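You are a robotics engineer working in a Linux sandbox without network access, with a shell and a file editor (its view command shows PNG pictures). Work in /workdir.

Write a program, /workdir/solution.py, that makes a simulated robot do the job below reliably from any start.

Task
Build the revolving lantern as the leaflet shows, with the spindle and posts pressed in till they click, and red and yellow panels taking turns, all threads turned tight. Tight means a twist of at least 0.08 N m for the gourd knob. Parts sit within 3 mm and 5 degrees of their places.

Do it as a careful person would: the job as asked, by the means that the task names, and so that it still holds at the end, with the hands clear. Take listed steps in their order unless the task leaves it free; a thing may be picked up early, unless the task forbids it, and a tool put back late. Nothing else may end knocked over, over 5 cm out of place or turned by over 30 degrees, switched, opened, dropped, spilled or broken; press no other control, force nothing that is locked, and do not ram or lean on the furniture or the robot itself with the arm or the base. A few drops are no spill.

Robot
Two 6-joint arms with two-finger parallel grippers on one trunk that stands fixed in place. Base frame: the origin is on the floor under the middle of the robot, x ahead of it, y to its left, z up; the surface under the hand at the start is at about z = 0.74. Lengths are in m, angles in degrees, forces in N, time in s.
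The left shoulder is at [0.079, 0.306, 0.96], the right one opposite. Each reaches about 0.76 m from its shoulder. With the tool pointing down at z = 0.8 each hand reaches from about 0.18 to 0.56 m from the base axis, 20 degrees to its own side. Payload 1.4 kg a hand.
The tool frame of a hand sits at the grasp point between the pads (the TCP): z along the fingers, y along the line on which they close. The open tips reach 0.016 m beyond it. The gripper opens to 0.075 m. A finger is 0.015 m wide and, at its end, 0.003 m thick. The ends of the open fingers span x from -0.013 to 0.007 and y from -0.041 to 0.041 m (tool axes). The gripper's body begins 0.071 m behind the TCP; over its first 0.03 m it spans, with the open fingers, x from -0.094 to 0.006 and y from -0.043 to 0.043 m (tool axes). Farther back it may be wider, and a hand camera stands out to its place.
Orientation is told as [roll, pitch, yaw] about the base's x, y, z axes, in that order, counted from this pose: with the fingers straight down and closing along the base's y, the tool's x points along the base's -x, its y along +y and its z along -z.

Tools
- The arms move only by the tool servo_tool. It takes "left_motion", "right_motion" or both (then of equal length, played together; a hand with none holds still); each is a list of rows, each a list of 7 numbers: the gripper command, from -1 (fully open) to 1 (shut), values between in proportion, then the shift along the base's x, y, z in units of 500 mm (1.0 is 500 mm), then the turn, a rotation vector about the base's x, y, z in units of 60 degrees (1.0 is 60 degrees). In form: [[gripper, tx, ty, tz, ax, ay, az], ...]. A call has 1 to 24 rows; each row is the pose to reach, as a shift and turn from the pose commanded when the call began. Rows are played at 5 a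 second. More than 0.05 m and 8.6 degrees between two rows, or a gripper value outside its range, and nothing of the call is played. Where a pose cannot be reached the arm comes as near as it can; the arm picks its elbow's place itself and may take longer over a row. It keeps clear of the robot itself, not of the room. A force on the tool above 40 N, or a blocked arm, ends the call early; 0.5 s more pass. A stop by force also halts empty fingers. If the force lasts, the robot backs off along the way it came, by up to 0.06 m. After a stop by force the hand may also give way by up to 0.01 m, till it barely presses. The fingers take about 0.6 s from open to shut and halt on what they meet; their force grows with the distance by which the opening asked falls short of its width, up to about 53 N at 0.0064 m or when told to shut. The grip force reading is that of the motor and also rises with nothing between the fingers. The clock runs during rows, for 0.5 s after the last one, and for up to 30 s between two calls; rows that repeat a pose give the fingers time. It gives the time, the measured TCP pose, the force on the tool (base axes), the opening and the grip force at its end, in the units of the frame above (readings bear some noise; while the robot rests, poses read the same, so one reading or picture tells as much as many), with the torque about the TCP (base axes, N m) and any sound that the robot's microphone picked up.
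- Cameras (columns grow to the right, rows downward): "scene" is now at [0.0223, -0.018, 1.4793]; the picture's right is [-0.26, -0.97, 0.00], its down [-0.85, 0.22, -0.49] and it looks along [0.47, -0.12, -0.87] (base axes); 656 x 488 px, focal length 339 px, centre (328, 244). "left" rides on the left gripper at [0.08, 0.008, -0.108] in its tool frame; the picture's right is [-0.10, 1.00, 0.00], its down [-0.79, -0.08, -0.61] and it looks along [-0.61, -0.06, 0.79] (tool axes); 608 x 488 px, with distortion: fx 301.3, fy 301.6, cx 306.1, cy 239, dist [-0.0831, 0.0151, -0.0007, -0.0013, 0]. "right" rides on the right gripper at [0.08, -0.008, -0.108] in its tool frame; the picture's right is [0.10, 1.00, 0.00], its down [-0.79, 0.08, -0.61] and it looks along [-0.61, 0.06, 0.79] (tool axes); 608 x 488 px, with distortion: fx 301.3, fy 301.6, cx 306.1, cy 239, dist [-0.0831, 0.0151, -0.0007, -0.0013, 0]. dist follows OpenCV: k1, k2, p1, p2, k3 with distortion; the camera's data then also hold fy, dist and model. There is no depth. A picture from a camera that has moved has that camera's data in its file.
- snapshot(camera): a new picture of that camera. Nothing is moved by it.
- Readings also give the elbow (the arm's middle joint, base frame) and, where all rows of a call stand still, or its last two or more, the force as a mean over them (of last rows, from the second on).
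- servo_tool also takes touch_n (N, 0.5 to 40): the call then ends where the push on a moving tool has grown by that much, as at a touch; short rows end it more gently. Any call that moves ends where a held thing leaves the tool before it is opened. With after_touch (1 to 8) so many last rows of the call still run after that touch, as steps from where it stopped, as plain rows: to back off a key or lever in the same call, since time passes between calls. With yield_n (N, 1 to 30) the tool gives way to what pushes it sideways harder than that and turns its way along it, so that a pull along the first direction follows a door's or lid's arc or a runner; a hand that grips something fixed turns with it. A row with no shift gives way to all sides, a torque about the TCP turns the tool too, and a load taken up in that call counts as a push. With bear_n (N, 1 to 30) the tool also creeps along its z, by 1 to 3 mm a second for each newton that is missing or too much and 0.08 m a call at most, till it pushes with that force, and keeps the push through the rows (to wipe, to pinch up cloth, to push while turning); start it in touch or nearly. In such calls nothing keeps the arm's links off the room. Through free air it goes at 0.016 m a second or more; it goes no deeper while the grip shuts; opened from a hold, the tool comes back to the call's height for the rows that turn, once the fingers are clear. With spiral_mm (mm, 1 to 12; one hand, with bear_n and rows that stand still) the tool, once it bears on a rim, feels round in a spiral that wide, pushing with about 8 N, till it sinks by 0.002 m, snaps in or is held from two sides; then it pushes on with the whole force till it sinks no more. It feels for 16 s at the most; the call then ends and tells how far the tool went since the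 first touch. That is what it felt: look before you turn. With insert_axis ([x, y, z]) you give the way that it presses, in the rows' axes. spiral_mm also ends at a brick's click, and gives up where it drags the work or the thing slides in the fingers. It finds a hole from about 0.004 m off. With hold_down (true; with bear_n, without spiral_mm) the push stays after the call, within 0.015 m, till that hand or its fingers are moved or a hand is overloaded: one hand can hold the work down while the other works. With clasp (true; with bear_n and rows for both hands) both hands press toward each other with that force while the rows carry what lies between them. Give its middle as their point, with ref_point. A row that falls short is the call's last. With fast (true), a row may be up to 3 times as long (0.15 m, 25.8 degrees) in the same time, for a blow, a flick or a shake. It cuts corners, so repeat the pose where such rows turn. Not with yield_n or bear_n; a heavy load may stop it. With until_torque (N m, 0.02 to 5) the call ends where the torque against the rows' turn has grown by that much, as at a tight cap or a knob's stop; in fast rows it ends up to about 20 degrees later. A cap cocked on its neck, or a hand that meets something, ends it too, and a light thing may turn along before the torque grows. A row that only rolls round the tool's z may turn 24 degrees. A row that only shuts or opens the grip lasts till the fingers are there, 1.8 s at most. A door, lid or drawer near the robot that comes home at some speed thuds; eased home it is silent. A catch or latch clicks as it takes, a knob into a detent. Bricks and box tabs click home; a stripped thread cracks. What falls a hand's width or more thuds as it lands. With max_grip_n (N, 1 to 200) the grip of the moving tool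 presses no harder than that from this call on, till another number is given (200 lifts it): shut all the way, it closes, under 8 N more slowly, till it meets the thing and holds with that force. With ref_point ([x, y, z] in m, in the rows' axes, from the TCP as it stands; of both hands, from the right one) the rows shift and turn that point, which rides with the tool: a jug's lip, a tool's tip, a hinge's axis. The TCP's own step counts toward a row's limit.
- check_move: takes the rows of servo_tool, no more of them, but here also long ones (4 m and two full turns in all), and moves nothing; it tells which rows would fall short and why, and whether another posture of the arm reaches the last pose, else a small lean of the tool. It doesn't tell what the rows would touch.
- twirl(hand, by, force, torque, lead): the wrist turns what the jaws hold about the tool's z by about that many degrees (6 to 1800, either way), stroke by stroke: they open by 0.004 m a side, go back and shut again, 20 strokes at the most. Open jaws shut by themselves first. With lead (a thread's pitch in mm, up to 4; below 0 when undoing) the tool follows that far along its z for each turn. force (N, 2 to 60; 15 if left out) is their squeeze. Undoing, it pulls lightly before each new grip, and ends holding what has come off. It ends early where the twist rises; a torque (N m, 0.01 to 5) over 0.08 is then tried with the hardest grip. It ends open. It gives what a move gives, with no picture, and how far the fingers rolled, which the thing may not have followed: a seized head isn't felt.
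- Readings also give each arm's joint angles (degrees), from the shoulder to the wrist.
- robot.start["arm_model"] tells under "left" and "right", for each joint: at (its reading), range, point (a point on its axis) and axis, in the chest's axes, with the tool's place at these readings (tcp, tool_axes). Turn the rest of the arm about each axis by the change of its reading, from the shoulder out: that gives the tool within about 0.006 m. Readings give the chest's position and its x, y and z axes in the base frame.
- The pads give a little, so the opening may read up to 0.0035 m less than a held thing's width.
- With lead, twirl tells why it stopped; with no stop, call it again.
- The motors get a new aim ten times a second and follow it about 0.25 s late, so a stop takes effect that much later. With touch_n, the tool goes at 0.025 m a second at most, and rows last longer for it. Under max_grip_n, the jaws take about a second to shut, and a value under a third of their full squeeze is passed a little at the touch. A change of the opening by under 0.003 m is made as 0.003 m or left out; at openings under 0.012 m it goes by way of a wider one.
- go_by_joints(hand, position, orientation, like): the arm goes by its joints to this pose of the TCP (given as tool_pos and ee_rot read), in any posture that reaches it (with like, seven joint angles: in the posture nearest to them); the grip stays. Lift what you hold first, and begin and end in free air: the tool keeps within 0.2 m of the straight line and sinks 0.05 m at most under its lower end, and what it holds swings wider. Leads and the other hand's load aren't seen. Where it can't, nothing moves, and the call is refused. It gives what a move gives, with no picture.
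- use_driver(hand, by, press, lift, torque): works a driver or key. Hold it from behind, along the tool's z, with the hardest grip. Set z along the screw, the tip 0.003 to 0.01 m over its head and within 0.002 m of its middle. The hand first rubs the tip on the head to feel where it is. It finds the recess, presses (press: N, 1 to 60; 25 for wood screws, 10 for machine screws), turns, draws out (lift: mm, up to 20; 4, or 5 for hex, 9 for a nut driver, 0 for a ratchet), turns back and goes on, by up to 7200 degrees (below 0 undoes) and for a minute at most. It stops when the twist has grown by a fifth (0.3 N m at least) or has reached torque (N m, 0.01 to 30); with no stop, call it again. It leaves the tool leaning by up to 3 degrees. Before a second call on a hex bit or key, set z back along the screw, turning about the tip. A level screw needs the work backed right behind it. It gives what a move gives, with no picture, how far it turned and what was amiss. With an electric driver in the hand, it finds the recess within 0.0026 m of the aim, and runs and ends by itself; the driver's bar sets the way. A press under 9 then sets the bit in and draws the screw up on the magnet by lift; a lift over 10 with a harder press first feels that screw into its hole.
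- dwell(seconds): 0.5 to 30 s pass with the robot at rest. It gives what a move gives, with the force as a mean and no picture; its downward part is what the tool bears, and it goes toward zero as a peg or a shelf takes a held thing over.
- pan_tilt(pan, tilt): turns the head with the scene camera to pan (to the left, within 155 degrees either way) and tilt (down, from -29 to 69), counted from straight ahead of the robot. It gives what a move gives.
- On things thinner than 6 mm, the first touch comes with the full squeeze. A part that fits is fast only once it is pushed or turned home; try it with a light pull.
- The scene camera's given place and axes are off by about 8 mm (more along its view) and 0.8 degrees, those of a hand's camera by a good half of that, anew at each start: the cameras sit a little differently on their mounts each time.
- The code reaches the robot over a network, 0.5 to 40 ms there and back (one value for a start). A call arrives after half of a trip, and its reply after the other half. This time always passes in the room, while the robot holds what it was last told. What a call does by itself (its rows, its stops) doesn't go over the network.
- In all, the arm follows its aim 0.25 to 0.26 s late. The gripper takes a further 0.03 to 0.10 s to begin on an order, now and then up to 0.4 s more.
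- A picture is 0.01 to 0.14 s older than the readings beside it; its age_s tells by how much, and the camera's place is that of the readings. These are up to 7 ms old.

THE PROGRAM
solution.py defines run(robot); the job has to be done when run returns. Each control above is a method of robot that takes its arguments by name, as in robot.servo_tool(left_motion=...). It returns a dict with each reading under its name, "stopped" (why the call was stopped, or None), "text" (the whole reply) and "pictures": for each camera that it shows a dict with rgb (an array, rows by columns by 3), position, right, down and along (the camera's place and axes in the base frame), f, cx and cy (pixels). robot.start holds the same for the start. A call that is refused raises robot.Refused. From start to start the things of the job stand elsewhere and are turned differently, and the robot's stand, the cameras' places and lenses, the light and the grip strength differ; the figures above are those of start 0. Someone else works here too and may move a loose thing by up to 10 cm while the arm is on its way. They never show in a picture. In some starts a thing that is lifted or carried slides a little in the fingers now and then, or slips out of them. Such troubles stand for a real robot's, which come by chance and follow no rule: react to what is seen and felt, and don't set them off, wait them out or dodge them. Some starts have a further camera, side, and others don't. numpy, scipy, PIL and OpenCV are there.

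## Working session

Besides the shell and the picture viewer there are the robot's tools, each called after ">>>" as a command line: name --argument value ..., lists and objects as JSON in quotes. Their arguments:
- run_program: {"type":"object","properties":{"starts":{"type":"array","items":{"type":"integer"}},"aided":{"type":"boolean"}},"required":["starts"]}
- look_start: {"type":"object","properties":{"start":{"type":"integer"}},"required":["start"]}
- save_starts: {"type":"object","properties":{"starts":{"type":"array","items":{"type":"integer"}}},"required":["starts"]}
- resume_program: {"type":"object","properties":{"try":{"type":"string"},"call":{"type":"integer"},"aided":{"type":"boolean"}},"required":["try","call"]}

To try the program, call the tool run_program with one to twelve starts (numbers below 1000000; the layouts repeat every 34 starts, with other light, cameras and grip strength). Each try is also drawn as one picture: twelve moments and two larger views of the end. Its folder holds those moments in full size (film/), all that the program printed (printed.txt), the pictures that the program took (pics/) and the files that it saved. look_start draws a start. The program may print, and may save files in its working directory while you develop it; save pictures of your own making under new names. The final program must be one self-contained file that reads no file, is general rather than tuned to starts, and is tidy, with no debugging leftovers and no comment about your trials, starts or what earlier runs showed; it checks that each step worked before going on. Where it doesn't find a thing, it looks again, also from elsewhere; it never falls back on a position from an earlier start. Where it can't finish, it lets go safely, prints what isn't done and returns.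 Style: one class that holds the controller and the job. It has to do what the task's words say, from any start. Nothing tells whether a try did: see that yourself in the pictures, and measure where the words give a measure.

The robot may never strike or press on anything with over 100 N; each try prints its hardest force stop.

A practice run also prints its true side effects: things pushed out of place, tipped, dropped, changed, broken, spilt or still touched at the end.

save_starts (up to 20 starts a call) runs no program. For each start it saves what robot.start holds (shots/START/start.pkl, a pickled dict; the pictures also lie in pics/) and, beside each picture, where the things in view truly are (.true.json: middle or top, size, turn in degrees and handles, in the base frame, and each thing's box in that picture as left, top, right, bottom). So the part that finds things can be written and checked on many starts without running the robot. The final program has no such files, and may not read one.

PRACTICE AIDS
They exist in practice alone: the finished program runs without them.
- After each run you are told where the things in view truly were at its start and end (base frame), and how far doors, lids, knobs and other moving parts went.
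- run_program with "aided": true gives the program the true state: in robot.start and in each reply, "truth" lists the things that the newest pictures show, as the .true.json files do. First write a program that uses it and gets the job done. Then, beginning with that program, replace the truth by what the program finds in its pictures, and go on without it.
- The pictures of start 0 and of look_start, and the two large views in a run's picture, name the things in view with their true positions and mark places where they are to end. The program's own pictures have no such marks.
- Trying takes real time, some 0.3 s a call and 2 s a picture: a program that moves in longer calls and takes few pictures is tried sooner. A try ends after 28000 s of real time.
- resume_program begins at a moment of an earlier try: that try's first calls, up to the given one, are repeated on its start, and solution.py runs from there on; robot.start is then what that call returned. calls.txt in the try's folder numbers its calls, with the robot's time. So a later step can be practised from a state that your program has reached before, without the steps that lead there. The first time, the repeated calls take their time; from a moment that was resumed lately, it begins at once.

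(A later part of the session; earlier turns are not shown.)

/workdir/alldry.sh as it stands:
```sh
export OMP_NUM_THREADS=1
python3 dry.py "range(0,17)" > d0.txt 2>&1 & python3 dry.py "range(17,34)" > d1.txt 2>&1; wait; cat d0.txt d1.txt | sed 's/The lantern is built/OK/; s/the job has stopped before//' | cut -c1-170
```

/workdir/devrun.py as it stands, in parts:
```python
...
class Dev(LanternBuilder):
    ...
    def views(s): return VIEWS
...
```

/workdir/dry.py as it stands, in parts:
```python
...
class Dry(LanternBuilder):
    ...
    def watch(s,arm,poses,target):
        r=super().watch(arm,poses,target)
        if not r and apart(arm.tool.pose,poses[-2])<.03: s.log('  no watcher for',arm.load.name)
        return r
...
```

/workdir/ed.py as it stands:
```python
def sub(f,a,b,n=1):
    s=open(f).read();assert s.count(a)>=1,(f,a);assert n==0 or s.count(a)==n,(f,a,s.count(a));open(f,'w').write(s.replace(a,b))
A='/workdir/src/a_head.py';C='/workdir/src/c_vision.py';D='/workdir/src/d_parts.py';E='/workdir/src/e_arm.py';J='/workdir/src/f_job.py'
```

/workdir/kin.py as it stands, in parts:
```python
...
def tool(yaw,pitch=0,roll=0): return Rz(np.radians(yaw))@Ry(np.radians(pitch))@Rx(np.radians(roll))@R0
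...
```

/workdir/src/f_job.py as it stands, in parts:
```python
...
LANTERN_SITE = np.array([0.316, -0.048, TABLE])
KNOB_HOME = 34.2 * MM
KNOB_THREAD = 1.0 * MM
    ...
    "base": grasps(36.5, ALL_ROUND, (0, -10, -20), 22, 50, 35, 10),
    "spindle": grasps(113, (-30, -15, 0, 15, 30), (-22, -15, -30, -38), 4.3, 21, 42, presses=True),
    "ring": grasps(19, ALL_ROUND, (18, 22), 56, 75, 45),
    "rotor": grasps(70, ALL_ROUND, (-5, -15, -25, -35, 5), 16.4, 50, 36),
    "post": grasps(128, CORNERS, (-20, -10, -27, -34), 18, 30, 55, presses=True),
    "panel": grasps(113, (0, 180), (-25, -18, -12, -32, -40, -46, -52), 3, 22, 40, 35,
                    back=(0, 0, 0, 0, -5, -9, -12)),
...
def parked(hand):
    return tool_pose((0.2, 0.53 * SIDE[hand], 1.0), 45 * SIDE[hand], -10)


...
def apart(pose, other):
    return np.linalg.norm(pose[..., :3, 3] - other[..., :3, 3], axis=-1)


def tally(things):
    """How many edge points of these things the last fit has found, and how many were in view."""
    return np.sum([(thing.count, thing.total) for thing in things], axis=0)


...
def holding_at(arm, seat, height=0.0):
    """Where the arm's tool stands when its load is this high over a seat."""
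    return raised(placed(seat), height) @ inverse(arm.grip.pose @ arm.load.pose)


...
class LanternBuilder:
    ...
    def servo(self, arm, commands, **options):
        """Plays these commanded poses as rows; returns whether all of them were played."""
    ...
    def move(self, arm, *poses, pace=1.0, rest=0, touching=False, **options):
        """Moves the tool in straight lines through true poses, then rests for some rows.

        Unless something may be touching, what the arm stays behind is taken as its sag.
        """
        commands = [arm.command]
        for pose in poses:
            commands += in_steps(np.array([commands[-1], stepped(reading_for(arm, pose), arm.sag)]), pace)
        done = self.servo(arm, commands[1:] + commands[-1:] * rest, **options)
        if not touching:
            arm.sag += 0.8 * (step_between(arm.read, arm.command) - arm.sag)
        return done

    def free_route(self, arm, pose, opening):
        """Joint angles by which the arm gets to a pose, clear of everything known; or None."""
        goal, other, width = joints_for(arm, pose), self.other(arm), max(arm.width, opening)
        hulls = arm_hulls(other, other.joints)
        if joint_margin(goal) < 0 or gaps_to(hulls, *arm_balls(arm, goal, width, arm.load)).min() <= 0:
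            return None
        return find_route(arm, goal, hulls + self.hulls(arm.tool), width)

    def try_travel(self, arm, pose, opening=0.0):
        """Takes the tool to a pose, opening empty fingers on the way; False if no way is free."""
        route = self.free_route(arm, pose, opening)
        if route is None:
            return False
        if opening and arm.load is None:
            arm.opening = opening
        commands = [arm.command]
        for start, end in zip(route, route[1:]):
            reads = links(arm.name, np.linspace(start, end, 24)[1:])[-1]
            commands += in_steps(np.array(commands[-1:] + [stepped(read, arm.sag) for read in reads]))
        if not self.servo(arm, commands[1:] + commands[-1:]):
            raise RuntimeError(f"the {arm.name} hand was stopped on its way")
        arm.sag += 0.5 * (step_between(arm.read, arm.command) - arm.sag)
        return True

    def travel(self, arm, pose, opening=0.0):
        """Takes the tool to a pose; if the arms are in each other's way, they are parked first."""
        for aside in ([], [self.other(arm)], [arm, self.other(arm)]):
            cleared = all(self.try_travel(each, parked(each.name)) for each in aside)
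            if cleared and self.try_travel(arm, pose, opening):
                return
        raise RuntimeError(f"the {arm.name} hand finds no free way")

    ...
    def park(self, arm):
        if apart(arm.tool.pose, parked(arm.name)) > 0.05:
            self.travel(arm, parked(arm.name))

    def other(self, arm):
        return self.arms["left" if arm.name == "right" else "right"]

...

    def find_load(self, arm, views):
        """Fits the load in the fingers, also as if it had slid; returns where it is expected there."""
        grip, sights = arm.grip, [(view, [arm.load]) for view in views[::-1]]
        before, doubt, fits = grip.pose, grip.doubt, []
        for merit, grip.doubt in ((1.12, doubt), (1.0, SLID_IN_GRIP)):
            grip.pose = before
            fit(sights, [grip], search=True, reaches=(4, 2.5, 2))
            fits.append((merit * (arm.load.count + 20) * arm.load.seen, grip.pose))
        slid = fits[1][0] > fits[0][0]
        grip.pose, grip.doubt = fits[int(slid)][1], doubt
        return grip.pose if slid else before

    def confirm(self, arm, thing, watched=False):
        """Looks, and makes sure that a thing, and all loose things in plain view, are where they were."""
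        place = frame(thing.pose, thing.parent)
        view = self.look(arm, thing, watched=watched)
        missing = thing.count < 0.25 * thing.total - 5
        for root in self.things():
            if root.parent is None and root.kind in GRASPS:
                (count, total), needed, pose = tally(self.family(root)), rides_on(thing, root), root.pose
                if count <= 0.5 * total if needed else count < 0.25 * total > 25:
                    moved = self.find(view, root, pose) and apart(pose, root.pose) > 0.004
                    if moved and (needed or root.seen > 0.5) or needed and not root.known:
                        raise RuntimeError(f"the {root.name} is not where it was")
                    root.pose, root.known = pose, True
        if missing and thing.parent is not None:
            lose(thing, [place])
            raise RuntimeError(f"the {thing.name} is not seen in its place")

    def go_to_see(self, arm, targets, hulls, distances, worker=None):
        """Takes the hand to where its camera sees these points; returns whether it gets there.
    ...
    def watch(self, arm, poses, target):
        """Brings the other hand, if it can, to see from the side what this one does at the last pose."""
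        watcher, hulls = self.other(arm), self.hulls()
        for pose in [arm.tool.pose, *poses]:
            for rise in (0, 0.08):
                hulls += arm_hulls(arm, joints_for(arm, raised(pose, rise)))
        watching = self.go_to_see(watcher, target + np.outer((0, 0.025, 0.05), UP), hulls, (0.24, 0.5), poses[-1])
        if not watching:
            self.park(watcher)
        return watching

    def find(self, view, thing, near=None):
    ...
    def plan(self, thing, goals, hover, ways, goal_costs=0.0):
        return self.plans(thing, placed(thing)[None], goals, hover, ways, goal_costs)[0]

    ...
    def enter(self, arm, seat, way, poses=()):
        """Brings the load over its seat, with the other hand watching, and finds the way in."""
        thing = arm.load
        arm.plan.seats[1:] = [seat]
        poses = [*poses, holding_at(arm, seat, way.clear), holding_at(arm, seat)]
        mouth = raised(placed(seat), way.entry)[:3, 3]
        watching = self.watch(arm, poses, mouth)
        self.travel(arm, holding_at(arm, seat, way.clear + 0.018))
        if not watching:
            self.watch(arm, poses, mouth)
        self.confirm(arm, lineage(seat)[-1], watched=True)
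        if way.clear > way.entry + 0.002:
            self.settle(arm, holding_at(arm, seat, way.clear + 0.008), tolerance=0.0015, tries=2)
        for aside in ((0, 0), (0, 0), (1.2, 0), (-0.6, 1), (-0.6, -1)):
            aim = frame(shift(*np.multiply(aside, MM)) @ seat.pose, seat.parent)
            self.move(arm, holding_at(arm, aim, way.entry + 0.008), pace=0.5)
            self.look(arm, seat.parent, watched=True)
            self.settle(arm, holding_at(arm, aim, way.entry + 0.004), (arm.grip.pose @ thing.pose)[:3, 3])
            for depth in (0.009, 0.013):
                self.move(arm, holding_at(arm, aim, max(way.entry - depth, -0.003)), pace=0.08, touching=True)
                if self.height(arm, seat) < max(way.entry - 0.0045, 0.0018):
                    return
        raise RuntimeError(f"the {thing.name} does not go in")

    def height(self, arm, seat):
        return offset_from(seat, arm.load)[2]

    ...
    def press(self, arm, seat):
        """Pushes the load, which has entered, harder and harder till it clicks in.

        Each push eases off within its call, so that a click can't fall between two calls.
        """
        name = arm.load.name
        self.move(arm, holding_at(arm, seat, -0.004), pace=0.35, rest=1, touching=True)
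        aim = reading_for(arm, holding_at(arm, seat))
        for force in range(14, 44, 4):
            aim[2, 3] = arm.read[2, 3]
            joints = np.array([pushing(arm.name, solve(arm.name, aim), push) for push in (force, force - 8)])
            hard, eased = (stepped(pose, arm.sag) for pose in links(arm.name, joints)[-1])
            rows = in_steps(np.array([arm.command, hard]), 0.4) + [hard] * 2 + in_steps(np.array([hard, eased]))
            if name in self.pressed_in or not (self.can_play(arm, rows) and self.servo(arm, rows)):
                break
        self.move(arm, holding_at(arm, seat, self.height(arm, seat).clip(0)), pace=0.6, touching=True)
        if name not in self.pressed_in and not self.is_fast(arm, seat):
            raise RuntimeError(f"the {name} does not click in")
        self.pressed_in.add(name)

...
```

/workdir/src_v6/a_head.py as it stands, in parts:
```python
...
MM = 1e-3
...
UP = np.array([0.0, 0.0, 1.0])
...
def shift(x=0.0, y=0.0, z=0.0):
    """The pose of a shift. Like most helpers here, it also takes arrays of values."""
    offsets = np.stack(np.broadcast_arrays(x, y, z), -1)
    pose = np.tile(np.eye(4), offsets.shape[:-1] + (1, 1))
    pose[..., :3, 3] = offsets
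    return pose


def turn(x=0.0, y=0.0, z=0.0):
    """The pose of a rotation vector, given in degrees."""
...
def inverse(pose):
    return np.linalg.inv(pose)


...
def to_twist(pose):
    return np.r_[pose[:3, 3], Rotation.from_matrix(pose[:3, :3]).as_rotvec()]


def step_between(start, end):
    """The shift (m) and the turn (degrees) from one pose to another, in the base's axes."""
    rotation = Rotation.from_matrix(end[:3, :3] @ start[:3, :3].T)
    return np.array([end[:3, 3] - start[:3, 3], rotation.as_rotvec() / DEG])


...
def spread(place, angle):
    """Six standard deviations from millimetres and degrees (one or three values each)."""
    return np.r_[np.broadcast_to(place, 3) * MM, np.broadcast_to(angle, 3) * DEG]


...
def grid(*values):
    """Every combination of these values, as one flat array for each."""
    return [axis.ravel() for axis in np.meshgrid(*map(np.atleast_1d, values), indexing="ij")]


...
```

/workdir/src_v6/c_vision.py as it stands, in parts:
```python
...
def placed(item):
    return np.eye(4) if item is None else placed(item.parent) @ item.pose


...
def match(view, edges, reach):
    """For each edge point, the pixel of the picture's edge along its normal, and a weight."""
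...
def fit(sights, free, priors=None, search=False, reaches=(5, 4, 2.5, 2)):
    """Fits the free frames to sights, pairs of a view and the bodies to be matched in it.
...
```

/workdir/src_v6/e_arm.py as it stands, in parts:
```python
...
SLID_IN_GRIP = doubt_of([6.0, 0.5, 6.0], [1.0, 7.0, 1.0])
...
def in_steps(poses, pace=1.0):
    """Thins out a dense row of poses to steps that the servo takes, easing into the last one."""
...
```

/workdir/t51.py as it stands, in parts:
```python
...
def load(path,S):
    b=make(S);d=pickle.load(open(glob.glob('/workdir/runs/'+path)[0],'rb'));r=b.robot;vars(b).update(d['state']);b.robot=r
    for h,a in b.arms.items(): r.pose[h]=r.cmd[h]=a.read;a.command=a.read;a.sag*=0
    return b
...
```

```bash
cd /workdir; python3 - <<'E'
from ed import *
sub(J,'''        watching = self.go_to_see(watcher, target + np.outer((0, 0.025, 0.05), UP), hulls, (0.24, 0.5), poses[-1])
        if not watching:
            self.park(watcher)
        return watching
''','''        targets = target + np.outer((0, 0.025, 0.05), UP)
        if not self.go_to_see(watcher, targets, hulls, (0.24, 0.5), poses[-1]):
            self.park(watcher)
''')
sub(J,'''        watching = self.watch(arm, poses, mouth)
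        self.travel(arm, holding_at(arm, seat, way.clear + 0.018))
        if not watching:
''','''        self.watch(arm, poses, mouth)
        self.travel(arm, holding_at(arm, seat, way.clear + 0.018))
        if is_parked(self.other(arm)):
''')
sub(J,'''        if apart(arm.tool.pose, parked(arm.name)) > 0.05:
            self.travel''','''        if not is_parked(arm):
            self.travel''')
sub(J,'''def tally(things):''','''def is_parked(arm):
    return apart(arm.tool.pose, parked(arm.name)) < 0.05


def tally(things):''')
sub('dry.py',"r=super().watch(arm,poses,target)","super().watch(arm,poses,target);r=not is_parked(s.other(arm))")
E
cat > t71.py <<'E'
from show import *
import re
# how far from its goal does settle end, and how large is the sag, in ordinary runs?
for d in sorted(glob.glob('runs/031_*'))[:12]:
    S=[]
    for f in sorted(glob.glob(d+'/post_*.pkl')):
        st=pickle.load(open(f,'rb'))['state']
        for a in st['arms'].values(): S.append(np.r_[a.sag[0]*1000,np.linalg.norm(a.sag[1]),a.load is not None])
    S=np.array(S);print(d,'xy max %.1f z %.1f..%.1f rot max %.1f'%(np.hypot(S[:,0],S[:,1]).max(),S[:,2].min(),S[:,2].max(),S[:,3].max()))
E
python3 t71.py
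```

```text
runs/031_start340 xy max 2.1 z -7.2..7.0 rot max 0.7
runs/031_start345 xy max 3.3 z -3.4..6.0 rot max 0.9
runs/031_start348 xy max 5.3 z -2.9..6.7 rot max 0.9
runs/031_start349 xy max 3.4 z -3.6..5.1 rot max 0.9
runs/031_start350 xy max 2.8 z -3.7..4.7 rot max 1.0
runs/031_start362 xy max 3.0 z -4.7..5.0 rot max 1.0
runs/031_start365 xy max 2.5 z -4.3..4.8 rot max 1.1
runs/031_start367 xy max 11.6 z -7.6..9.0 rot max 2.9
runs/031_start368 xy max 2.9 z -2.9..4.0 rot max 0.8
runs/031_start369 xy max 4.1 z -3.3..4.3 rot max 1.0
runs/031_start371 xy max 3.1 z -3.4..5.4 rot max 0.7
runs/031_start373 xy max 60.0 z -45.2..10.2 rot max 16.2
```

```bash
cd /workdir; cat > t72.py <<'E'
import glob,re,numpy as np
H={'post':[],'spindle':[]}
for d in sorted(glob.glob('runs/02[457]_*')+glob.glob('runs/031_*')):
    L=open(d+'/log.txt').read().splitlines()
    for i,l in enumerate(L):
        if 'snap' in l and 'HEARD' not in l:
            for l2 in L[i+1:i+3]:
                m=re.match(r'rel (post|spindle)[ \d]*\[(.*?)\]',l2)
                if m: H[m[1]].append((float(m[2].split()[2]),d[5:],l.split()[0]));break
for k,v in H.items():
    z=np.array([x[0] for x in v]);print(k,len(z),np.percentile(z,[0,1,5,50,95,100]).round(1),sorted(v)[:5],sorted(v)[-4:])
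E
python3 t72.py; grep -B3 -A22 "LOOK #122" runs/031_start367/log.txt | cut -c1-170
```

```text
post 218 [-8.9 -6.9 -5.8 -2.5 -0.2  3. ] [(-8.94, '027_start321', '#149'), (-7.12, '024_start205', '#187'), (-6.92, '024_start216', '#195'), (-6.91, '027_start324', '#306'), (-6.81, '024_start205', '#245')] [(0.16, '027_start326', '#303'), (0.36, '024_start216', '#280'), (0.51, '027_start326', '#151'), (2.97, '025_start261', '#229')]
spindle 38 [-6.6 -6.5 -5.6 -2.3 -0.2 -0.1] [(-6.65, '027_start327', '#91'), (-6.35, '025_start245', '#84'), (-5.48, '027_start326', '#70'), (-4.25, '027_start322', '#63'), (-4.2, '025_start244', '#45')] [(-0.35, '027_start325', '#48'), (-0.24, '024_start228', '#45'), (-0.23, '025_start241', '#29'), (-0.09, '025_start259', '#88')]
  #118 t133.6  l 3rows g0 d[ 0.7 -0.2 30.1] r[-0.1 -0.1  0.4] -> [464.6 159.2 887. ] F[0.4, -0.1, -1.0] M[0.0, 0.0, -0.02] w16.9  
  #119 t136.0  r 9rows g75 d[ -53.2 -291.2  -20.1] r[ 20.4 -26.6   0.4] -> [ 254.3 -338.1  906.8] F[1.5, -1.0, 0.7] M[-0.01, 0.04, 0.02] w74.5  
  #120 t138.9  l 12rows g0 d[-119.3 -281.4   23.6] r[ -1.5   0.3 -48.8] -> [ 343.5 -123.2  917.1] F[-4.9, 7.7, -2.8] M[0.0, -0.06, -0.02] w16.9  
LOOK #122 left 0.44s tool[-1.07 -0.14 -0.91 -0.06 -0.22  0.13] grip[ 0.51 -0.09 -0.41  0.46 -0.89 -0.23] all 0.63 base:0.77/457(1.0) crown:0.71/196(2.2) panelrack:0.67/26
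  #123 t140.1  l 1rows g0 d[  0.9   1.4 -13.5] r[ 1.1  0.8 -0.2] -> [ 343.9 -123.2  910.8] F[-4.7, 7.4, -0.2] M[-0.01, 0.03, 0.03] w16.9  
LOOK #125 left 0.46s tool[ 0.66 -0.76  0.21 -0.   -0.01  0.05] grip[ 0.71  0.06 -0.28  0.02 -0.71 -0.03] all 0.63 base:0.78/451(0.6) crown:0.73/196(1.4) panelrack:0.65/26
  #126 t141.4  l 1rows g0 d[  3.    1.4 -10.9] r[1.  1.1 0. ] -> [ 347.8 -125.5  910.6] F[-3.5, 4.3, 1.3] M[-0.07, -0.05, 0.03] w16.9  
  #127 t142.1  l 1rows g0 d[ -0.5   3.3 -10.1] r[1.2 0.4 0.1] -> [ 349.7 -127.   910.2] F[-0.6, -0.5, 6.7] M[0.02, 0.15, 0.02] w16.9  
  #128 t142.8  l 1rows g0 d[-2.   4.5 -9.8] r[ 1.5  0.8 -0.1] -> [ 354.2 -131.4  909.1] F[1.2, -2.0, 8.8] M[0.03, 0.11, 0.02] w16.9  
  #129 t143.6  l 1rows g0 d[-5.6  8.  -8.9] r[2.3 1.5 0. ] -> [ 354.3 -130.9  908.6] F[0.1, -0.1, 10.8] M[-0.02, 0.07, 0.01] w16.9  
  #130 t145.5  l 7rows g0 d[ -5.8   7.6 -21.6] r[ 2.2  1.6 -0. ] -> [ 364.3 -141.3  903. ] F[-1.8, 2.0, 11.2] M[-0.14, 0.07, 0.02] w16.9  
rel post 1 [39.52 -1.39 25.75 -0.27 -6.32  0.3 ] seen 0.60
  #131 t146.4  l 2rows g0 d[-0. -0. -4.] r[ 0. -0. -0.] -> [ 368.3 -144.4  901. ] F[1.6, -1.6, 11.9] M[-0.04, 0.15, 0.02] w16.9  
rel post 1 [47.01 -0.48 24.62 -0.29 -7.52  0.41] seen 0.60
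  #132 t147.6  l 1rows g0 d[ 0.2  0.  21.1] r[-0.  0.  0.] -> [ 367.6 -145.   905.6] F[1.4, -0.5, -0.8] M[-0.08, -0.03, 0.01] w16.9  {'stopped': 'stopped in row 1 (left h
SLID post 1 [ 9.18  0.26  8.13  0.37 13.07 -0.22]
LOOK #134 left 0.43s tool[-2.26 -0.5  -0.54  0.03 -0.3  -0.15] grip[ 8.14  0.18  9.85  0.11 18.76 -0.03] all 0.62 base:0.79/388(1.4) crown:0.75/199(0.4) postrack:1.00/13(
  #135 t149.0  l 2rows g0 d[-20.5  25.   -3. ] r[-7.6 -8.5 -0.8] -> [ 346.5 -119.8  902.5] F[1.5, -3.8, 0.8] M[0.0, 0.05, 0.06] w16.9  {'stops so far': 1}
  #136 t149.7  l 1rows g0 d[ 0.5 -0.2  0.1] r[ 0.  -0.5  0.1] -> [ 346.  -119.   902.2] F[1.5, -1.8, 1.2] M[-0.03, 0.08, 0.04] w16.9  {'stops so far': 1}
  #137 t150.4  l 1rows g0 d[ 0.9 -0.8  0.4] r[-0.2 -0.1 -0.1] -> [ 345.6 -119.2  901.8] F[-2.2, 4.2, -0.5] M[-0.08, 0.03, -0.02] w16.9  {'stops so far': 1}
  #138 t151.1  l 1rows g0 d[ 1.2 -0.6  0.7] r[-0.3 -0.1  0.1] -> [ 347.  -118.3  902. ] F[-1.0, 0.2, 0.3] M[-0.07, 0.0, 0.0] w16.9  {'stops so far': 1}
  #139 t152.5  l 4rows g0 d[ -0.   -1.4 -12.5] r[-0.3 -0.1 -0.1] -> [ 348.8 -121.2  901.1] F[2.6, -3.5, 3.2] M[0.21, 0.15, 0.01] w16.9  {'stops so far': 1}
rel post 1 [ 4.58  0.21 16.12 -0.1  -1.12  0.02] seen 0.80
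  #140 t153.4  l 2rows g0 d[-0. -0. -4.] r[-0. -0. -0.] -> [ 349.6 -122.6  900.1] F[-0.1, -0.6, 5.1] M[0.12, 0.09, -0.03] w16.9  {'stops so far': 1}
rel post 1 [ 7.26 -0.   15.36 -0.04 -1.63 -0.01] seen 0.80
  #141 t154.1  l 1rows g0 d[ 1.3 -0.3 21. ] r[-0.  0.  0.] -> [ 346.5 -113.9  901.6] F[-1.1, 1.7, -1.1] M[-0.07, -0.02, 0.03] w16.9  {'stops so far': 1}
```

```bash
cd /workdir; grep -h -c "" /dev/null; grep "TROUBLE" runs/0[123]*/log.txt | grep -v "start373\|start328" | sed 's/runs.//; s/.log.txt:TROUBLE//' | cut -c1-130 | uniq -c | tail -42; for r in 345 348; do grep -B7 -A3 -m1 "slipped" runs/031_start$r/log.txt | cut -c1-260; done
```

```text
0
      2 023_start132 the ring is nowhere to be seen ['mount', 'seek']
      1 023_start132 the ring is not where it was ['mount', 'fetch', 'prepare', 'relocate', 'take', 'confirm']
      1 023_start132 the knob is not where it was ['screw_knob', 'start_knob', 'stand_knob', 'relocate', 'set_down', 'let_go', 'let_go', '
      1 023_start132 the knob has slipped out of the fingers ['screw_knob', 'start_knob', 'stand_knob', 'relocate', 'set_down', 'travel', 
      4 023_start132 no hand can bring the knob to its place ['screw_knob', 'start_knob', 'fetch', 'prepare']
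      2 024_start216 the ring is not where it was ['mount', 'fetch', 'take', 'confirm']
      1 024_start228 the fingers have missed the ring ['mount', 'fetch', 'prepare', 'relocate', 'take']
      1 025_start240 the fingers have missed the knob ['clear_site', 'stand_knob', 'relocate', 'take']
      1 025_start240 no hand can bring the knob to its place ['clear_site', 'stand_knob', 'prepare']
      6 025_start240 the fingers have missed the base ['mount', 'place_base', 'relocate', 'take']
      1 025_start242 the fingers have missed the knob ['clear_site', 'stand_knob', 'relocate', 'take']
      1 025_start242 the fingers have missed the knob ['clear_site', 'stand_knob', 'prepare', 'relocate', 'take']
      6 025_start242 the fingers have missed the base ['mount', 'place_base', 'relocate', 'take']
      1 025_start244 the post 4 does not click in ['mount', 'press']
      1 025_start244 the left hand was stopped on its way ['mount', 'fetch', 'take', 'travel', 'try_travel']
      1 025_start245 the panel 1 is not seen in its place ['mount', 'fetch', 'take', 'confirm']
      1 025_start245 the panel 6 does not seem to sit right ['mount']
      1 025_start245 the knob is not where it was ['screw_knob', 'start_knob', 'fetch', 'take', 'confirm']
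      1 025_start248 the base is not where it was ['mount', 'let_go', 'let_go', 'confirm']
      2 025_start252 the ring is not where it was ['mount', 'fetch', 'take', 'confirm']
      1 025_start259 the post 4 does not seem to sit right ['mount']
      1 025_start259 the base is not where it was ['mount', 'enter', 'confirm']
      4 025_start259 the base is nowhere to be seen ['mount', 'seek', 'scan']
      1 025_start259 the post 4 does not go home ['put_back', 'lower']
      1 025_start261 the ring does not go home ['mount', 'lower']
      1 025_start270 the spindle does not go in ['mount', 'enter']
      1 027_start310 the panel 2 does not seem to sit right ['mount']
      1 027_start321 the knob is not where it was ['screw_knob', 'start_knob', 'stand_knob', 'relocate', 'take', 'confirm']
      1 027_start324 the knob is not where it was ['screw_knob', 'start_knob', 'stand_knob', 'prepare', 'relocate', 'take', 'confirm']
      2 027_start326 no hand can bring the knob to its place ['clear_site', 'stand_knob', 'prepare']
      6 027_start331 no hand can bring the knob to its place ['screw_knob', 'start_knob', 'stand_knob', 'prepare']
      2 031_start340 the base is not where it was ['mount', 'place_base', 'relocate', 'take', 'confirm']
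      1 031_start345 the crown has slipped out of the fingers ['mount', 'fetch', 'take', 'move', 'servo', 'check_load']
      1 031_start348 the base has slipped out of the fingers ['mount', 'place_base', 'relocate', 'set_down', 'travel', 'try_travel', 'serv
  #486 t481.0  l 1rows g56 d[-1.7  2.  -6.9] r[ 0.2  0.4 -0. ] -> [273.4 248.4 810.7] F[0.1, -0.7, 1.0] M[-0.02, 0.01, 0.02] w56.3  
  #487 t481.9  l 2rows g56 d[ -0.2  -0.2 -36.1] r[-0.2 -0.2 -0.2] -> [274.7 249.  773.9] F[0.2, -0.7, 1.4] M[0.01, 0.04, 0.02] w56.3  
LOOK #488 left 0.24s tool[-0.12  0.   -0.59  0.04 -0.09 -0.  ]  all 0.84 crown:0.82/1298(0.7) postrack:0.95/176(0.6)
  #489 t482.9  l 1rows g56 d[-1.5 -1.4 -3.1] r[-0.1  0.1  0.1] -> [272.3 248.9 770.4] F[0.4, 0.2, -0.6] M[0.0, 0.0, -0.02] w56.3  
  #490 t483.7  l 1rows g56 d[ 0.5 -1.1  0.4] r[-0.1 -0.1  0.2] -> [272.  247.5 770.6] F[0.7, 0.9, -0.5] M[0.03, -0.02, -0.03] w56.3  
  #491 t485.0  l 1rows g0 d[0. 0. 0.] r[0. 0. 0.] -> [271.9 246.7 770.7] F[0.0, 0.8, -0.5] M[0.01, -0.04, -0.02] w28.7  
  #492 t486.3  l 3rows g0 d[-0.1 -0.6 29.7] r[-0.   0.1  0.5] -> [270.5 246.9 799.5] F[1.1, 0.6, -0.3] M[-0.03, 0.02, 0.02] w4.3  {'stopped': 'stopped in row 3 (left hand): the held thing left the tool; the commanded pose is now the measured one', 'stopped in 
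TROUBLE the crown has slipped out of the fingers ['mount', 'fetch', 'take', 'move', 'servo', 'check_load']
=== MARK trouble call 492 t 486.3
  #493 t487.2  l 1rows g22 d[0. 0. 0.] r[0. 0. 0.] -> [270.3 246.8 799.3] F[0.6, 0.5, -0.1] M[0.02, 0.04, -0.01] w22.3  
  #494 t491.0  l 16rows g22 d[-80.9 283.6 203.1] r[ -0.5  -1.4 114.4] -> [ 189.   529.9 1000.2] F[-0.2, 0.1, -0.6] M[0.03, -0.03, 0.0] w22.3  
LOOK #15 right 0.27s tool[ 0.07 -0.8  -0.31 -0.03  0.15  0.07]  all 0.74 base:0.73/901(0.5) crown:0.85/189(0.3) postrack:0.58/52(0.7)
  #16 t26.9  r 1rows g50 d[-1.5  0.  -2.4] r[ 0.2 -0.1  0. ] -> [360.9 -47.9 776.8] F[0.7, 0.0, 0.5] M[-0.07, -0.06, -0.03] w50.0  
  #17 t27.7  r 1rows g50 d[1.  1.2 1.6] r[-0.1 -0.4  0. ] -> [361.  -46.7 778.3] F[-0.7, -1.1, 0.0] M[0.04, 0.0, 0.0] w50.0  
  #18 t28.4  r 1rows g50 d[0.9 0.3 0.4] r[ 0.1 -0.2 -0.2] -> [361.7 -46.3 778.2] F[0.8, 1.5, -0.3] M[-0.03, 0.01, 0.0] w50.0  
  #19 t29.9  r 1rows g0 d[0. 0. 0.] r[0. 0. 0.] -> [362.5 -47.1 779.4] F[0.3, 0.8, 0.8] M[-0.12, -0.07, -0.05] w23.8  
  #20 t30.8  r 2rows g0 d[ 0.7 -0.8 11.1] r[-0.  -0.1  0. ] -> [361.4 -48.  780.7] F[-1.0, -1.3, -3.9] M[0.0, -0.02, 0.04] w23.8  
  #21 t32.7  r 3rows g0 d[-37.6   3.4   7.1] r[ 0.  -0.1 14.1] -> [325.9 -43.9 795.9] F[0.7, 0.9, 0.4] M[0.0, -0.01, 0.0] w0.0  {'stopped': 'stopped in row 3 (right hand): the held thing left the tool; the commanded pose is now the measured one', 'stopped in r
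TROUBLE the base has slipped out of the fingers ['mount', 'place_base', 'relocate', 'set_down', 'travel', 'try_travel', 'servo', 'check_load']
=== MARK trouble call 21 t 32.7
  #22 t33.6  r 1rows g20 d[0. 0. 0.] r[0. 0. 0.] -> [325.6 -43.8 795.9] F[0.3, 1.2, -0.1] M[-0.04, 0.01, 0.02] w20.2  
  #23 t38.0  r 19rows g20 d[-123.6 -483.6  207.8] r[ -0.1 -10.4 -88.4] -> [ 200.7 -530.4 1001.6] F[-0.4, -0.7, -1.2] M[-0.1, -0.01, -0.03] w20.2  
```

```bash
cd /workdir; python3 - <<'E'
from ed import *
s=open(J).read()
a=s.index('    def find_load(self');b=s.index('    def confirm(self')
s=s[:a]+'''    def find_load(self, arm, views):
        """Fits the load in the fingers, also as if it had slid or tipped; returns where it is expected there."""
        grip, load, sights = arm.grip, arm.load, [(view, [arm.load]) for view in views[::-1]]
        before, doubt, down = grip.pose, grip.doubt, -placed(grip)[2, :3] * (1, 0, 1)
        fit(sights, [grip], search=True, reaches=(4, 2.5, 2))
        fits = [((load.count + 20) * load.seen, grip.pose, before)]
        grip.doubt = SLID_IN_GRIP
        for drop, tilt in zip(*grid((0, 7, 14, 21), (0, -11, 11))):
            grip.pose = before @ shift(*drop * MM * down) @ turn(y=tilt)
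            fit(sights, [grip], search=True, reaches=(4, 2.5, 2))
            oddness = 1.1 + 0.1 * np.linalg.norm(to_twist(inverse(before) @ grip.pose) / spread(15, 7))
            fits.append(((load.count + 20) * load.seen / oddness, grip.pose, grip.pose))
        _, grip.pose, expected = max(fits, key=lambda entry: entry[0])
        grip.doubt = doubt
        return expected

'''+s[b:]
open(J,'w').write(s)
sub(J,'''        if not touching:
            arm.sag += 0.8 * (step_between(arm.read, arm.command) - arm.sag)
        return done
''','''        if not touching:
            self.learn_sag(arm, 0.8)
        return done

    def learn_sag(self, arm, share):
        """Takes what the arm stays behind its command as its sag, unless it is too much for free air."""
        lag = step_between(arm.read, arm.command)
        if (np.linalg.norm(lag, axis=1) > MOST_SAG).any():
            arm.sag = np.zeros((2, 3))
            self.servo(arm, in_steps(np.array([arm.command, arm.read])))
            raise RuntimeError(f"something holds up the {arm.name} hand")
        arm.sag += share * (lag - arm.sag)
''')
sub(J,'''        arm.sag += 0.5 * (step_between(arm.read, arm.command) - arm.sag)
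''','''        self.learn_sag(arm, 0.5)
''')
sub(J,'''KNOB_HOME = 34.2''','''MOST_SAG = (18 * MM, 3.0)
KNOB_HOME = 34.2''')
sub(J,'''holding_at(arm, seat, way.clear + 0.018))
        if is_parked''','''holding_at(arm, seat, max(way.clear + 0.018, arm.plan.ways.approach)))
        if is_parked''')
sub(J,'''4.3, 21, 42, presses=True)''','''4.3, 21, 42, 42, presses=True)''')
sub(J,'''18, 30, 55, presses=True)''','''18, 30, 55, 55, presses=True)''')
sub(J,'''3, 22, 40, 35,''','''3, 22, 40, 40,''')
sub(J,'''            aim[2, 3] = arm.read[2, 3]
''','''            if self.height(arm, seat) < -0.014:
                raise RuntimeError(f"the {name} has missed its socket")
            aim[2, 3] = arm.read[2, 3]
''')
E
cat > t73.py <<'E'
"""lag at the end of every call, from the logs: command integrated from row deltas"""
import glob,re,numpy as np,pickle
for d in sorted(glob.glob('runs/031_*')+glob.glob('runs/027_*')):
    L=open(d+'/log.txt').read().splitlines();cmd={};big=[]
    for l in L:
        m=re.match(r'  #(\d+) t\S+  ([lr]) (\d+)rows g(\d+) d\[(.*?)\] r\[(.*?)\] -> \[(.*?)\] F(\[.*?\])',l)
        if not m: continue
        h=m[2];dd=np.array(m[5].split(),float);p=np.array(m[7].split(),float)
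        if h not in cmd or 'stopped' in l: cmd[h]=p;continue
        cmd[h]=cmd[h]+dd;lag=cmd[h]-p
        big.append((np.linalg.norm(lag),int(m[1]),lag.round(),eval(m[8])[2],int(m[4])))
    free=[b for b in big if abs(b[3])<5]
    print(d[5:],' '.join('#%d:%s g%d'%(b[1],b[2],b[4]) for b in sorted(free,key=lambda b:-b[0])[:4]))
E
python3 t73.py | cut -c1-200
```

```text
027_start308 #41:[1. 0. 7.] g0 #25:[ 1. -2. -7.] g0 #309:[-0. -1. -7.] g0 #531:[ 0. -0. -7.] g0
027_start310 #123:[ 4.  1. 11.] g0 #18:[ 1.  1. 11.] g0 #17:[-2.  1. 10.] g0 #19:[2. 2. 9.] g0
027_start317 #21:[2. 2. 9.] g0 #23:[2. 3. 9.] g0 #78:[-4. -3. -6.] g75 #496:[-0. -1. -8.] g0
027_start319 #132:[ -0.  -0. -11.] g0 #23:[ 2.  0. 11.] g0 #21:[ 1. -0.  8.] g0 #131:[-0.  0. -8.] g0
027_start321 #24:[1. 0. 9.] g0 #19:[-1. -1.  8.] g0 #196:[ 2. -7.  4.] g0 #21:[ 1. -0.  8.] g0
027_start322 #517:[-5.  6. -9.] g0 #20:[-0.  3.  9.] g0 #141:[-0. -0. -8.] g0 #50:[-1. -0. -8.] g0
027_start324 #162:[ -1.  -1. -10.] g0 #269:[-1.  0. -9.] g0 #201:[-1.  0. -8.] g0 #19:[ 0. -0.  8.] g0
027_start325 #76:[-3. -4. -7.] g75 #398:[ 2. -0. -8.] g0 #172:[ 4. -3.  5.] g30 #157:[-2. -0. -7.] g0
027_start326 #335:[-2.  0. -9.] g0 #332:[-3.  1. -8.] g0 #448:[-2. -0. -8.] g0 #518:[-3. -0. -7.] g0
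027_start327 #55:[ 3. -0. 13.] g0 #56:[ 3. -1.  9.] g0 #510:[0. 1. 7.] g0 #126:[-4. -3. -5.] g75
027_start328 #398:[-119.  -24.  -75.] g0 #399:[-107.  -40.  -58.] g0 #298:[16. -3. 21.] g0 #301:[23. -2. 11.] g0
027_start331 #316:[-2.  1. -7.] g0 #321:[-2.  2. -7.] g22 #77:[-2.  0. -7.] g0 #419:[-1.  2. -7.] g0
031_start340 #203:[-17.  18. -36.] g0 #136:[-20. -13. -19.] g0 #201:[-11.  10. -20.] g0 #260:[-11.  10. -20.] g0
031_start345 #164:[-10.  18. -25.] g0 #228:[-12.  13. -22.] g0 #75:[-10.  16. -18.] g0 #195:[ -6.  11. -18.] g0
031_start348 #126:[ -9.  10. -23.] g0 #45:[-12.  11. -21.] g0 #184:[-12.   9. -22.] g0 #212:[ -7.   9. -14.] g0
031_start349 #216:[-14.  15. -24.] g0 #188:[ -7.  15. -22.] g0 #54:[-10.  17. -17.] g0 #252:[ -6.  12. -14.] g0
031_start350 #150:[ -9.  12. -23.] g0 #209:[ -7.   8. -20.] g0 #305:[ -8.   8. -12.] g0 #241:[ -3.   8. -12.] g0
031_start362 #286:[-10.   9. -21.] g0 #317:[ -8.  10. -15.] g0 #528:[-6. -1. -7.] g0 #21:[1. 1. 9.] g0
031_start365 #134:[-10.  14. -27.] g0 #49:[ -9.  10. -17.] g0 #167:[ -5.  12. -16.] g0 #197:[ -7.   8. -17.] g0
031_start367 #161:[-13.  14. -28.] g0 #126:[  2.   5. -23.] g0 #52:[ -8.   9. -18.] g0 #226:[ -7.   3. -15.] g0
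031_start368 #133:[ -7.  10. -27.] g0 #52:[-11.  13. -24.] g0 #250:[-10.   9. -22.] g0 #217:[ -5.  12. -19.] g0
031_start369 #49:[-11.  14. -24.] g0 #198:[ -8.  14. -25.] g0 #254:[-10.  12. -24.] g0 #138:[ -7.  13. -24.] g0
031_start371 #134:[-10.  16. -28.] g0 #265:[-11.  10. -19.] g0 #202:[ -7.  11. -19.] g0 #166:[ -4.  13. -18.] g0
031_start373 #250:[-52. -11. -17.] g0 #249:[-47. -12. -16.] g0 #267:[-41.  -8. -16.] g0 #246:[-39. -14. -15.] g0
```

```bash
cd /workdir; cat > t71.py <<'E'
from show import *
for d in sorted(glob.glob('runs/031_*')+glob.glob('runs/027_*')):
    S=[]
    for f in sorted(glob.glob(d+'/post_*.pkl')):
        st=pickle.load(open(f,'rb'))['state']
        for a in st['arms'].values(): S.append(np.r_[np.linalg.norm(step_between(a.read,a.command),axis=1)*(1000,1),int(f[-7:-4])])
    S=np.array(S);print(d[-3:],S[S[:,0].argmax()][[0,2]].round(),S[S[:,1].argmax()][1:].round(1),end=' | ')
E
python3 t71.py; F=3 bash alldry.sh | grep -v "^[0-9]* OK"
```

```text
308 [  7. 577.] [  0.9 276. ] | 310 [  6. 491.] [  0.8 113. ] | 317 [  7. 470.] [  1. 470.] | 319 [  6. 582.] [  0.7 432. ] | 321 [  8. 198.] [  0.9 501. ] | 322 [  7. 197.] [  1. 493.] | 324 [  7. 484.] [  0.9 127. ] | 325 [  7. 585.] [  0.8 472. ] | 326 [ 7. 55.] [  1.1 492. ] | 327 [  9. 512.] [  1. 512.] | 328 [107. 330.] [ 19.4 330. ] | 331 [  6. 465.] [  1.3 465. ] | 340 [  9. 474.] [ 0.8 36. ] | 345 [ 8. 66.] [ 1. 59.] | 348 [  7. 118.] [  1. 118.] | 349 [  6. 608.] [  1.1 505. ] | 350 [  7. 315.] [  1.2 484. ] | 362 [ 10. 377.] [  1.2 505. ] | 365 [  6. 467.] [  1.3 467. ] | 367 [ 16. 152.] [  3.1 518. ] | 368 [  7. 309.] [  0.9 182. ] | 369 [  8. 188.] [  1.2 466. ] | 371 [  7. 190.] [  0.9 485. ] | 373 [ 78. 301.] [ 16.9 301. ] | 1 Not done:  the knob is screwed tight; the la sim 536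 cpu 10 calls 319 base [320. -50. -16.] kn:r6 kn:r3 ba:r0 ri:r8 pa3:r4 kn:r2
      TROUBLE () the right hand finds no free way ['start_knob', 'enter', 'travel']
2 Not done:  the knob is screwed tight; the la sim 527 cpu 10 calls 318 base [320. -50.  44.] kn:r6 kn:r3 ba:r0 ri:r7 pa3:r4 kn:r2
      TROUBLE () the right hand finds no free way ['start_knob', 'enter', 'travel']
3 Not done:  the knob is screwed tight; the la sim 488 cpu 9 calls 290 base [305. -63. -14.] ri:r8 pa2:r5 kn:r5 kn:r2
      TROUBLE () the right hand finds no free way ['start_knob', 'enter', 'travel']
4 Not done:  the knob is screwed tight; the la sim 525 cpu 13 calls 307 base [320. -50. -16.] ba:r0 ri:r8 pa1:r5 pa3:r5 kn:r3 kn:r2
      TROUBLE () the right hand finds no free way ['start_knob', 'enter', 'travel']
5 Not done:  the knob is screwed tight; the la sim 540 cpu 14 calls 319 base [320. -50. -16.] ba:r0 ri:r7 pa2:r5 pa3:r4 kn:r5 kn:r3 kn:r2
      TROUBLE () the right hand finds no free way ['start_knob', 'enter', 'travel']
6 Not done:  the knob is screwed tight; the la sim 522 cpu 10 calls 318 base [330. -60. -18.] ba:r1 ri:r8 pa1:r4 pa3:r4 kn:r5 kn:r3 kn:r2
      TROUBLE () the right hand finds no free way ['start_knob', 'enter', 'travel']
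8 Not done:  the knob is screwed tight; the la sim 530 cpu 11 calls 318 base [320. -50. -16.] ba:r0 ri:r7 pa4:r4 kn:r5 kn:r3 kn:r2
      TROUBLE () the right hand finds no free way ['start_knob', 'enter', 'travel']
9 Not done:  the knob is screwed tight; the la sim 505 cpu 10 calls 304 base [320. -70. -18.] ba:r1 ri:r7 pa3:r5 kn:r5 kn:r2
      TROUBLE () the right hand finds no free way ['start_knob', 'enter', 'travel']
12 Not done:  the knob is screwed tight; the la sim 510 cpu 10 calls 304 base [340. -90. -23.] ba:r6 ri:r7 pa1:r5 kn:r4 kn:r2
      TROUBLE () the right hand finds no free way ['start_knob', 'enter', 'travel']
14 Not done:  the knob is screwed tight; the la sim 520 cpu 11 calls 307 base [320. -50. -16.] ba:r0 ri:r9 pa2:r4 pa3:r5 kn:r3 kn:r2
      TROUBLE () the right hand finds no free way ['start_knob', 'enter', 'travel']
15 Not done:  the knob is screwed tight; the la sim 511 cpu 14 calls 304 base [320. -60. -17.] ba:r1 ri:r8 pa3:r4 kn:r3 kn:r2
      TROUBLE () the right hand finds no free way ['start_knob', 'enter', 'travel']
16 Not done:  the knob is screwed tight; the la sim 522 cpu 11 calls 317 base [320. -50. -16.] ba:r0 ri:r7 pa1:r5 pa3:r4 kn:r7 kn:r3 kn:r2
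      TROUBLE () the right hand finds no free way ['start_knob', 'enter', 'travel']
17 Not done:  the knob is screwed tight; the la sim 556 cpu 11 calls 332 base [320. -50.  44.] ba:r0 ri:r8 ri:r7 pa3:r4 kn:r5 kn:r3 kn:r2
      TROUBLE () the right hand finds no free way ['start_knob', 'enter', 'travel']
20 Not done:  the knob is screwed tight; the la sim 546 cpu 10 calls 321 base [320. -50. -16.] kn:r6 kn:r3 ba:r0 ri:r7 pa2:r4 pa3:r4 kn:r2
      TROUBLE () the right hand finds no free way ['start_knob', 'enter', 'travel']
21 Not done:  the knob is screwed tight; the la sim 556 cpu 14 calls 332 base [320. -50. -16.] kn:r5 kn:r3 ba:l0 ri:r9 ri:r8 pa5:r4 pa4:r4 kn:r2
      TROUBLE () the right hand finds no free way ['start_knob', 'enter', 'travel']
23 Not done:  the knob is screwed tight; the la sim 537 cpu 11 calls 320 base [320. -50. -16.] ba:r0 ri:r8 ri:r7 pa2:r4 pa3:r4 kn:r3 kn:r2
      TROUBLE () the right hand finds no free way ['start_knob', 'enter', 'travel']
24 Not done:  the knob is screwed tight; the la sim 534 cpu 12 calls 319 base [320. -50. -16.] ba:r0 ri:r11 ri:r7 pa2:r5 pa3:r4 kn:r3 kn:r2
      TROUBLE () the right hand finds no free way ['start_knob', 'enter', 'travel']
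26 Not done:  the knob is screwed tight; the la sim 551 cpu 13 calls 331 base [320. -50. -16.] ba:r0 ri:r7 ri:r7 pa5:r5 pa6:r4 kn:r5 kn:r3 kn:r2
      TROUBLE () the right hand finds no free way ['start_knob', 'enter', 'travel']
27 Not done:  the knob is screwed tight; the la sim 537 cpu 11 calls 319 base [320. -50. -16.] ba:r0 ri:r7 pa2:r5 pa3:r4 kn:r6 kn:r3 kn:r2
      TROUBLE () the right hand finds no free way ['start_knob', 'enter', 'travel']
31 Not done:  the knob is screwed tight; the la sim 533 cpu 12 calls 317 base [320. -50. -16.] ba:l0 ri:r8 pa5:r5 pa4:r4 kn:r5 kn:r3 kn:r2
      TROUBLE () the right hand finds no free way ['start_knob', 'enter', 'travel']
32 Not done:  the knob is screwed tight; the la sim 540 cpu 11 calls 322 base [320. -50.  44.] kn:r6 kn:r3 ba:l0 ri:r8 pa2:r4 pa3:r4 kn:r2
      TROUBLE () the right hand finds no free way ['start_knob', 'enter', 'travel']
33 Not done:  the knob is screwed tight; the la sim 511 cpu 12 calls 304 base [320. -50.  44.] ba:r0 ri:r7 pa5:r4 pa4:r4 kn:r4 kn:r2
      TROUBLE () the right hand finds no free way ['start_knob', 'enter', 'travel']
```

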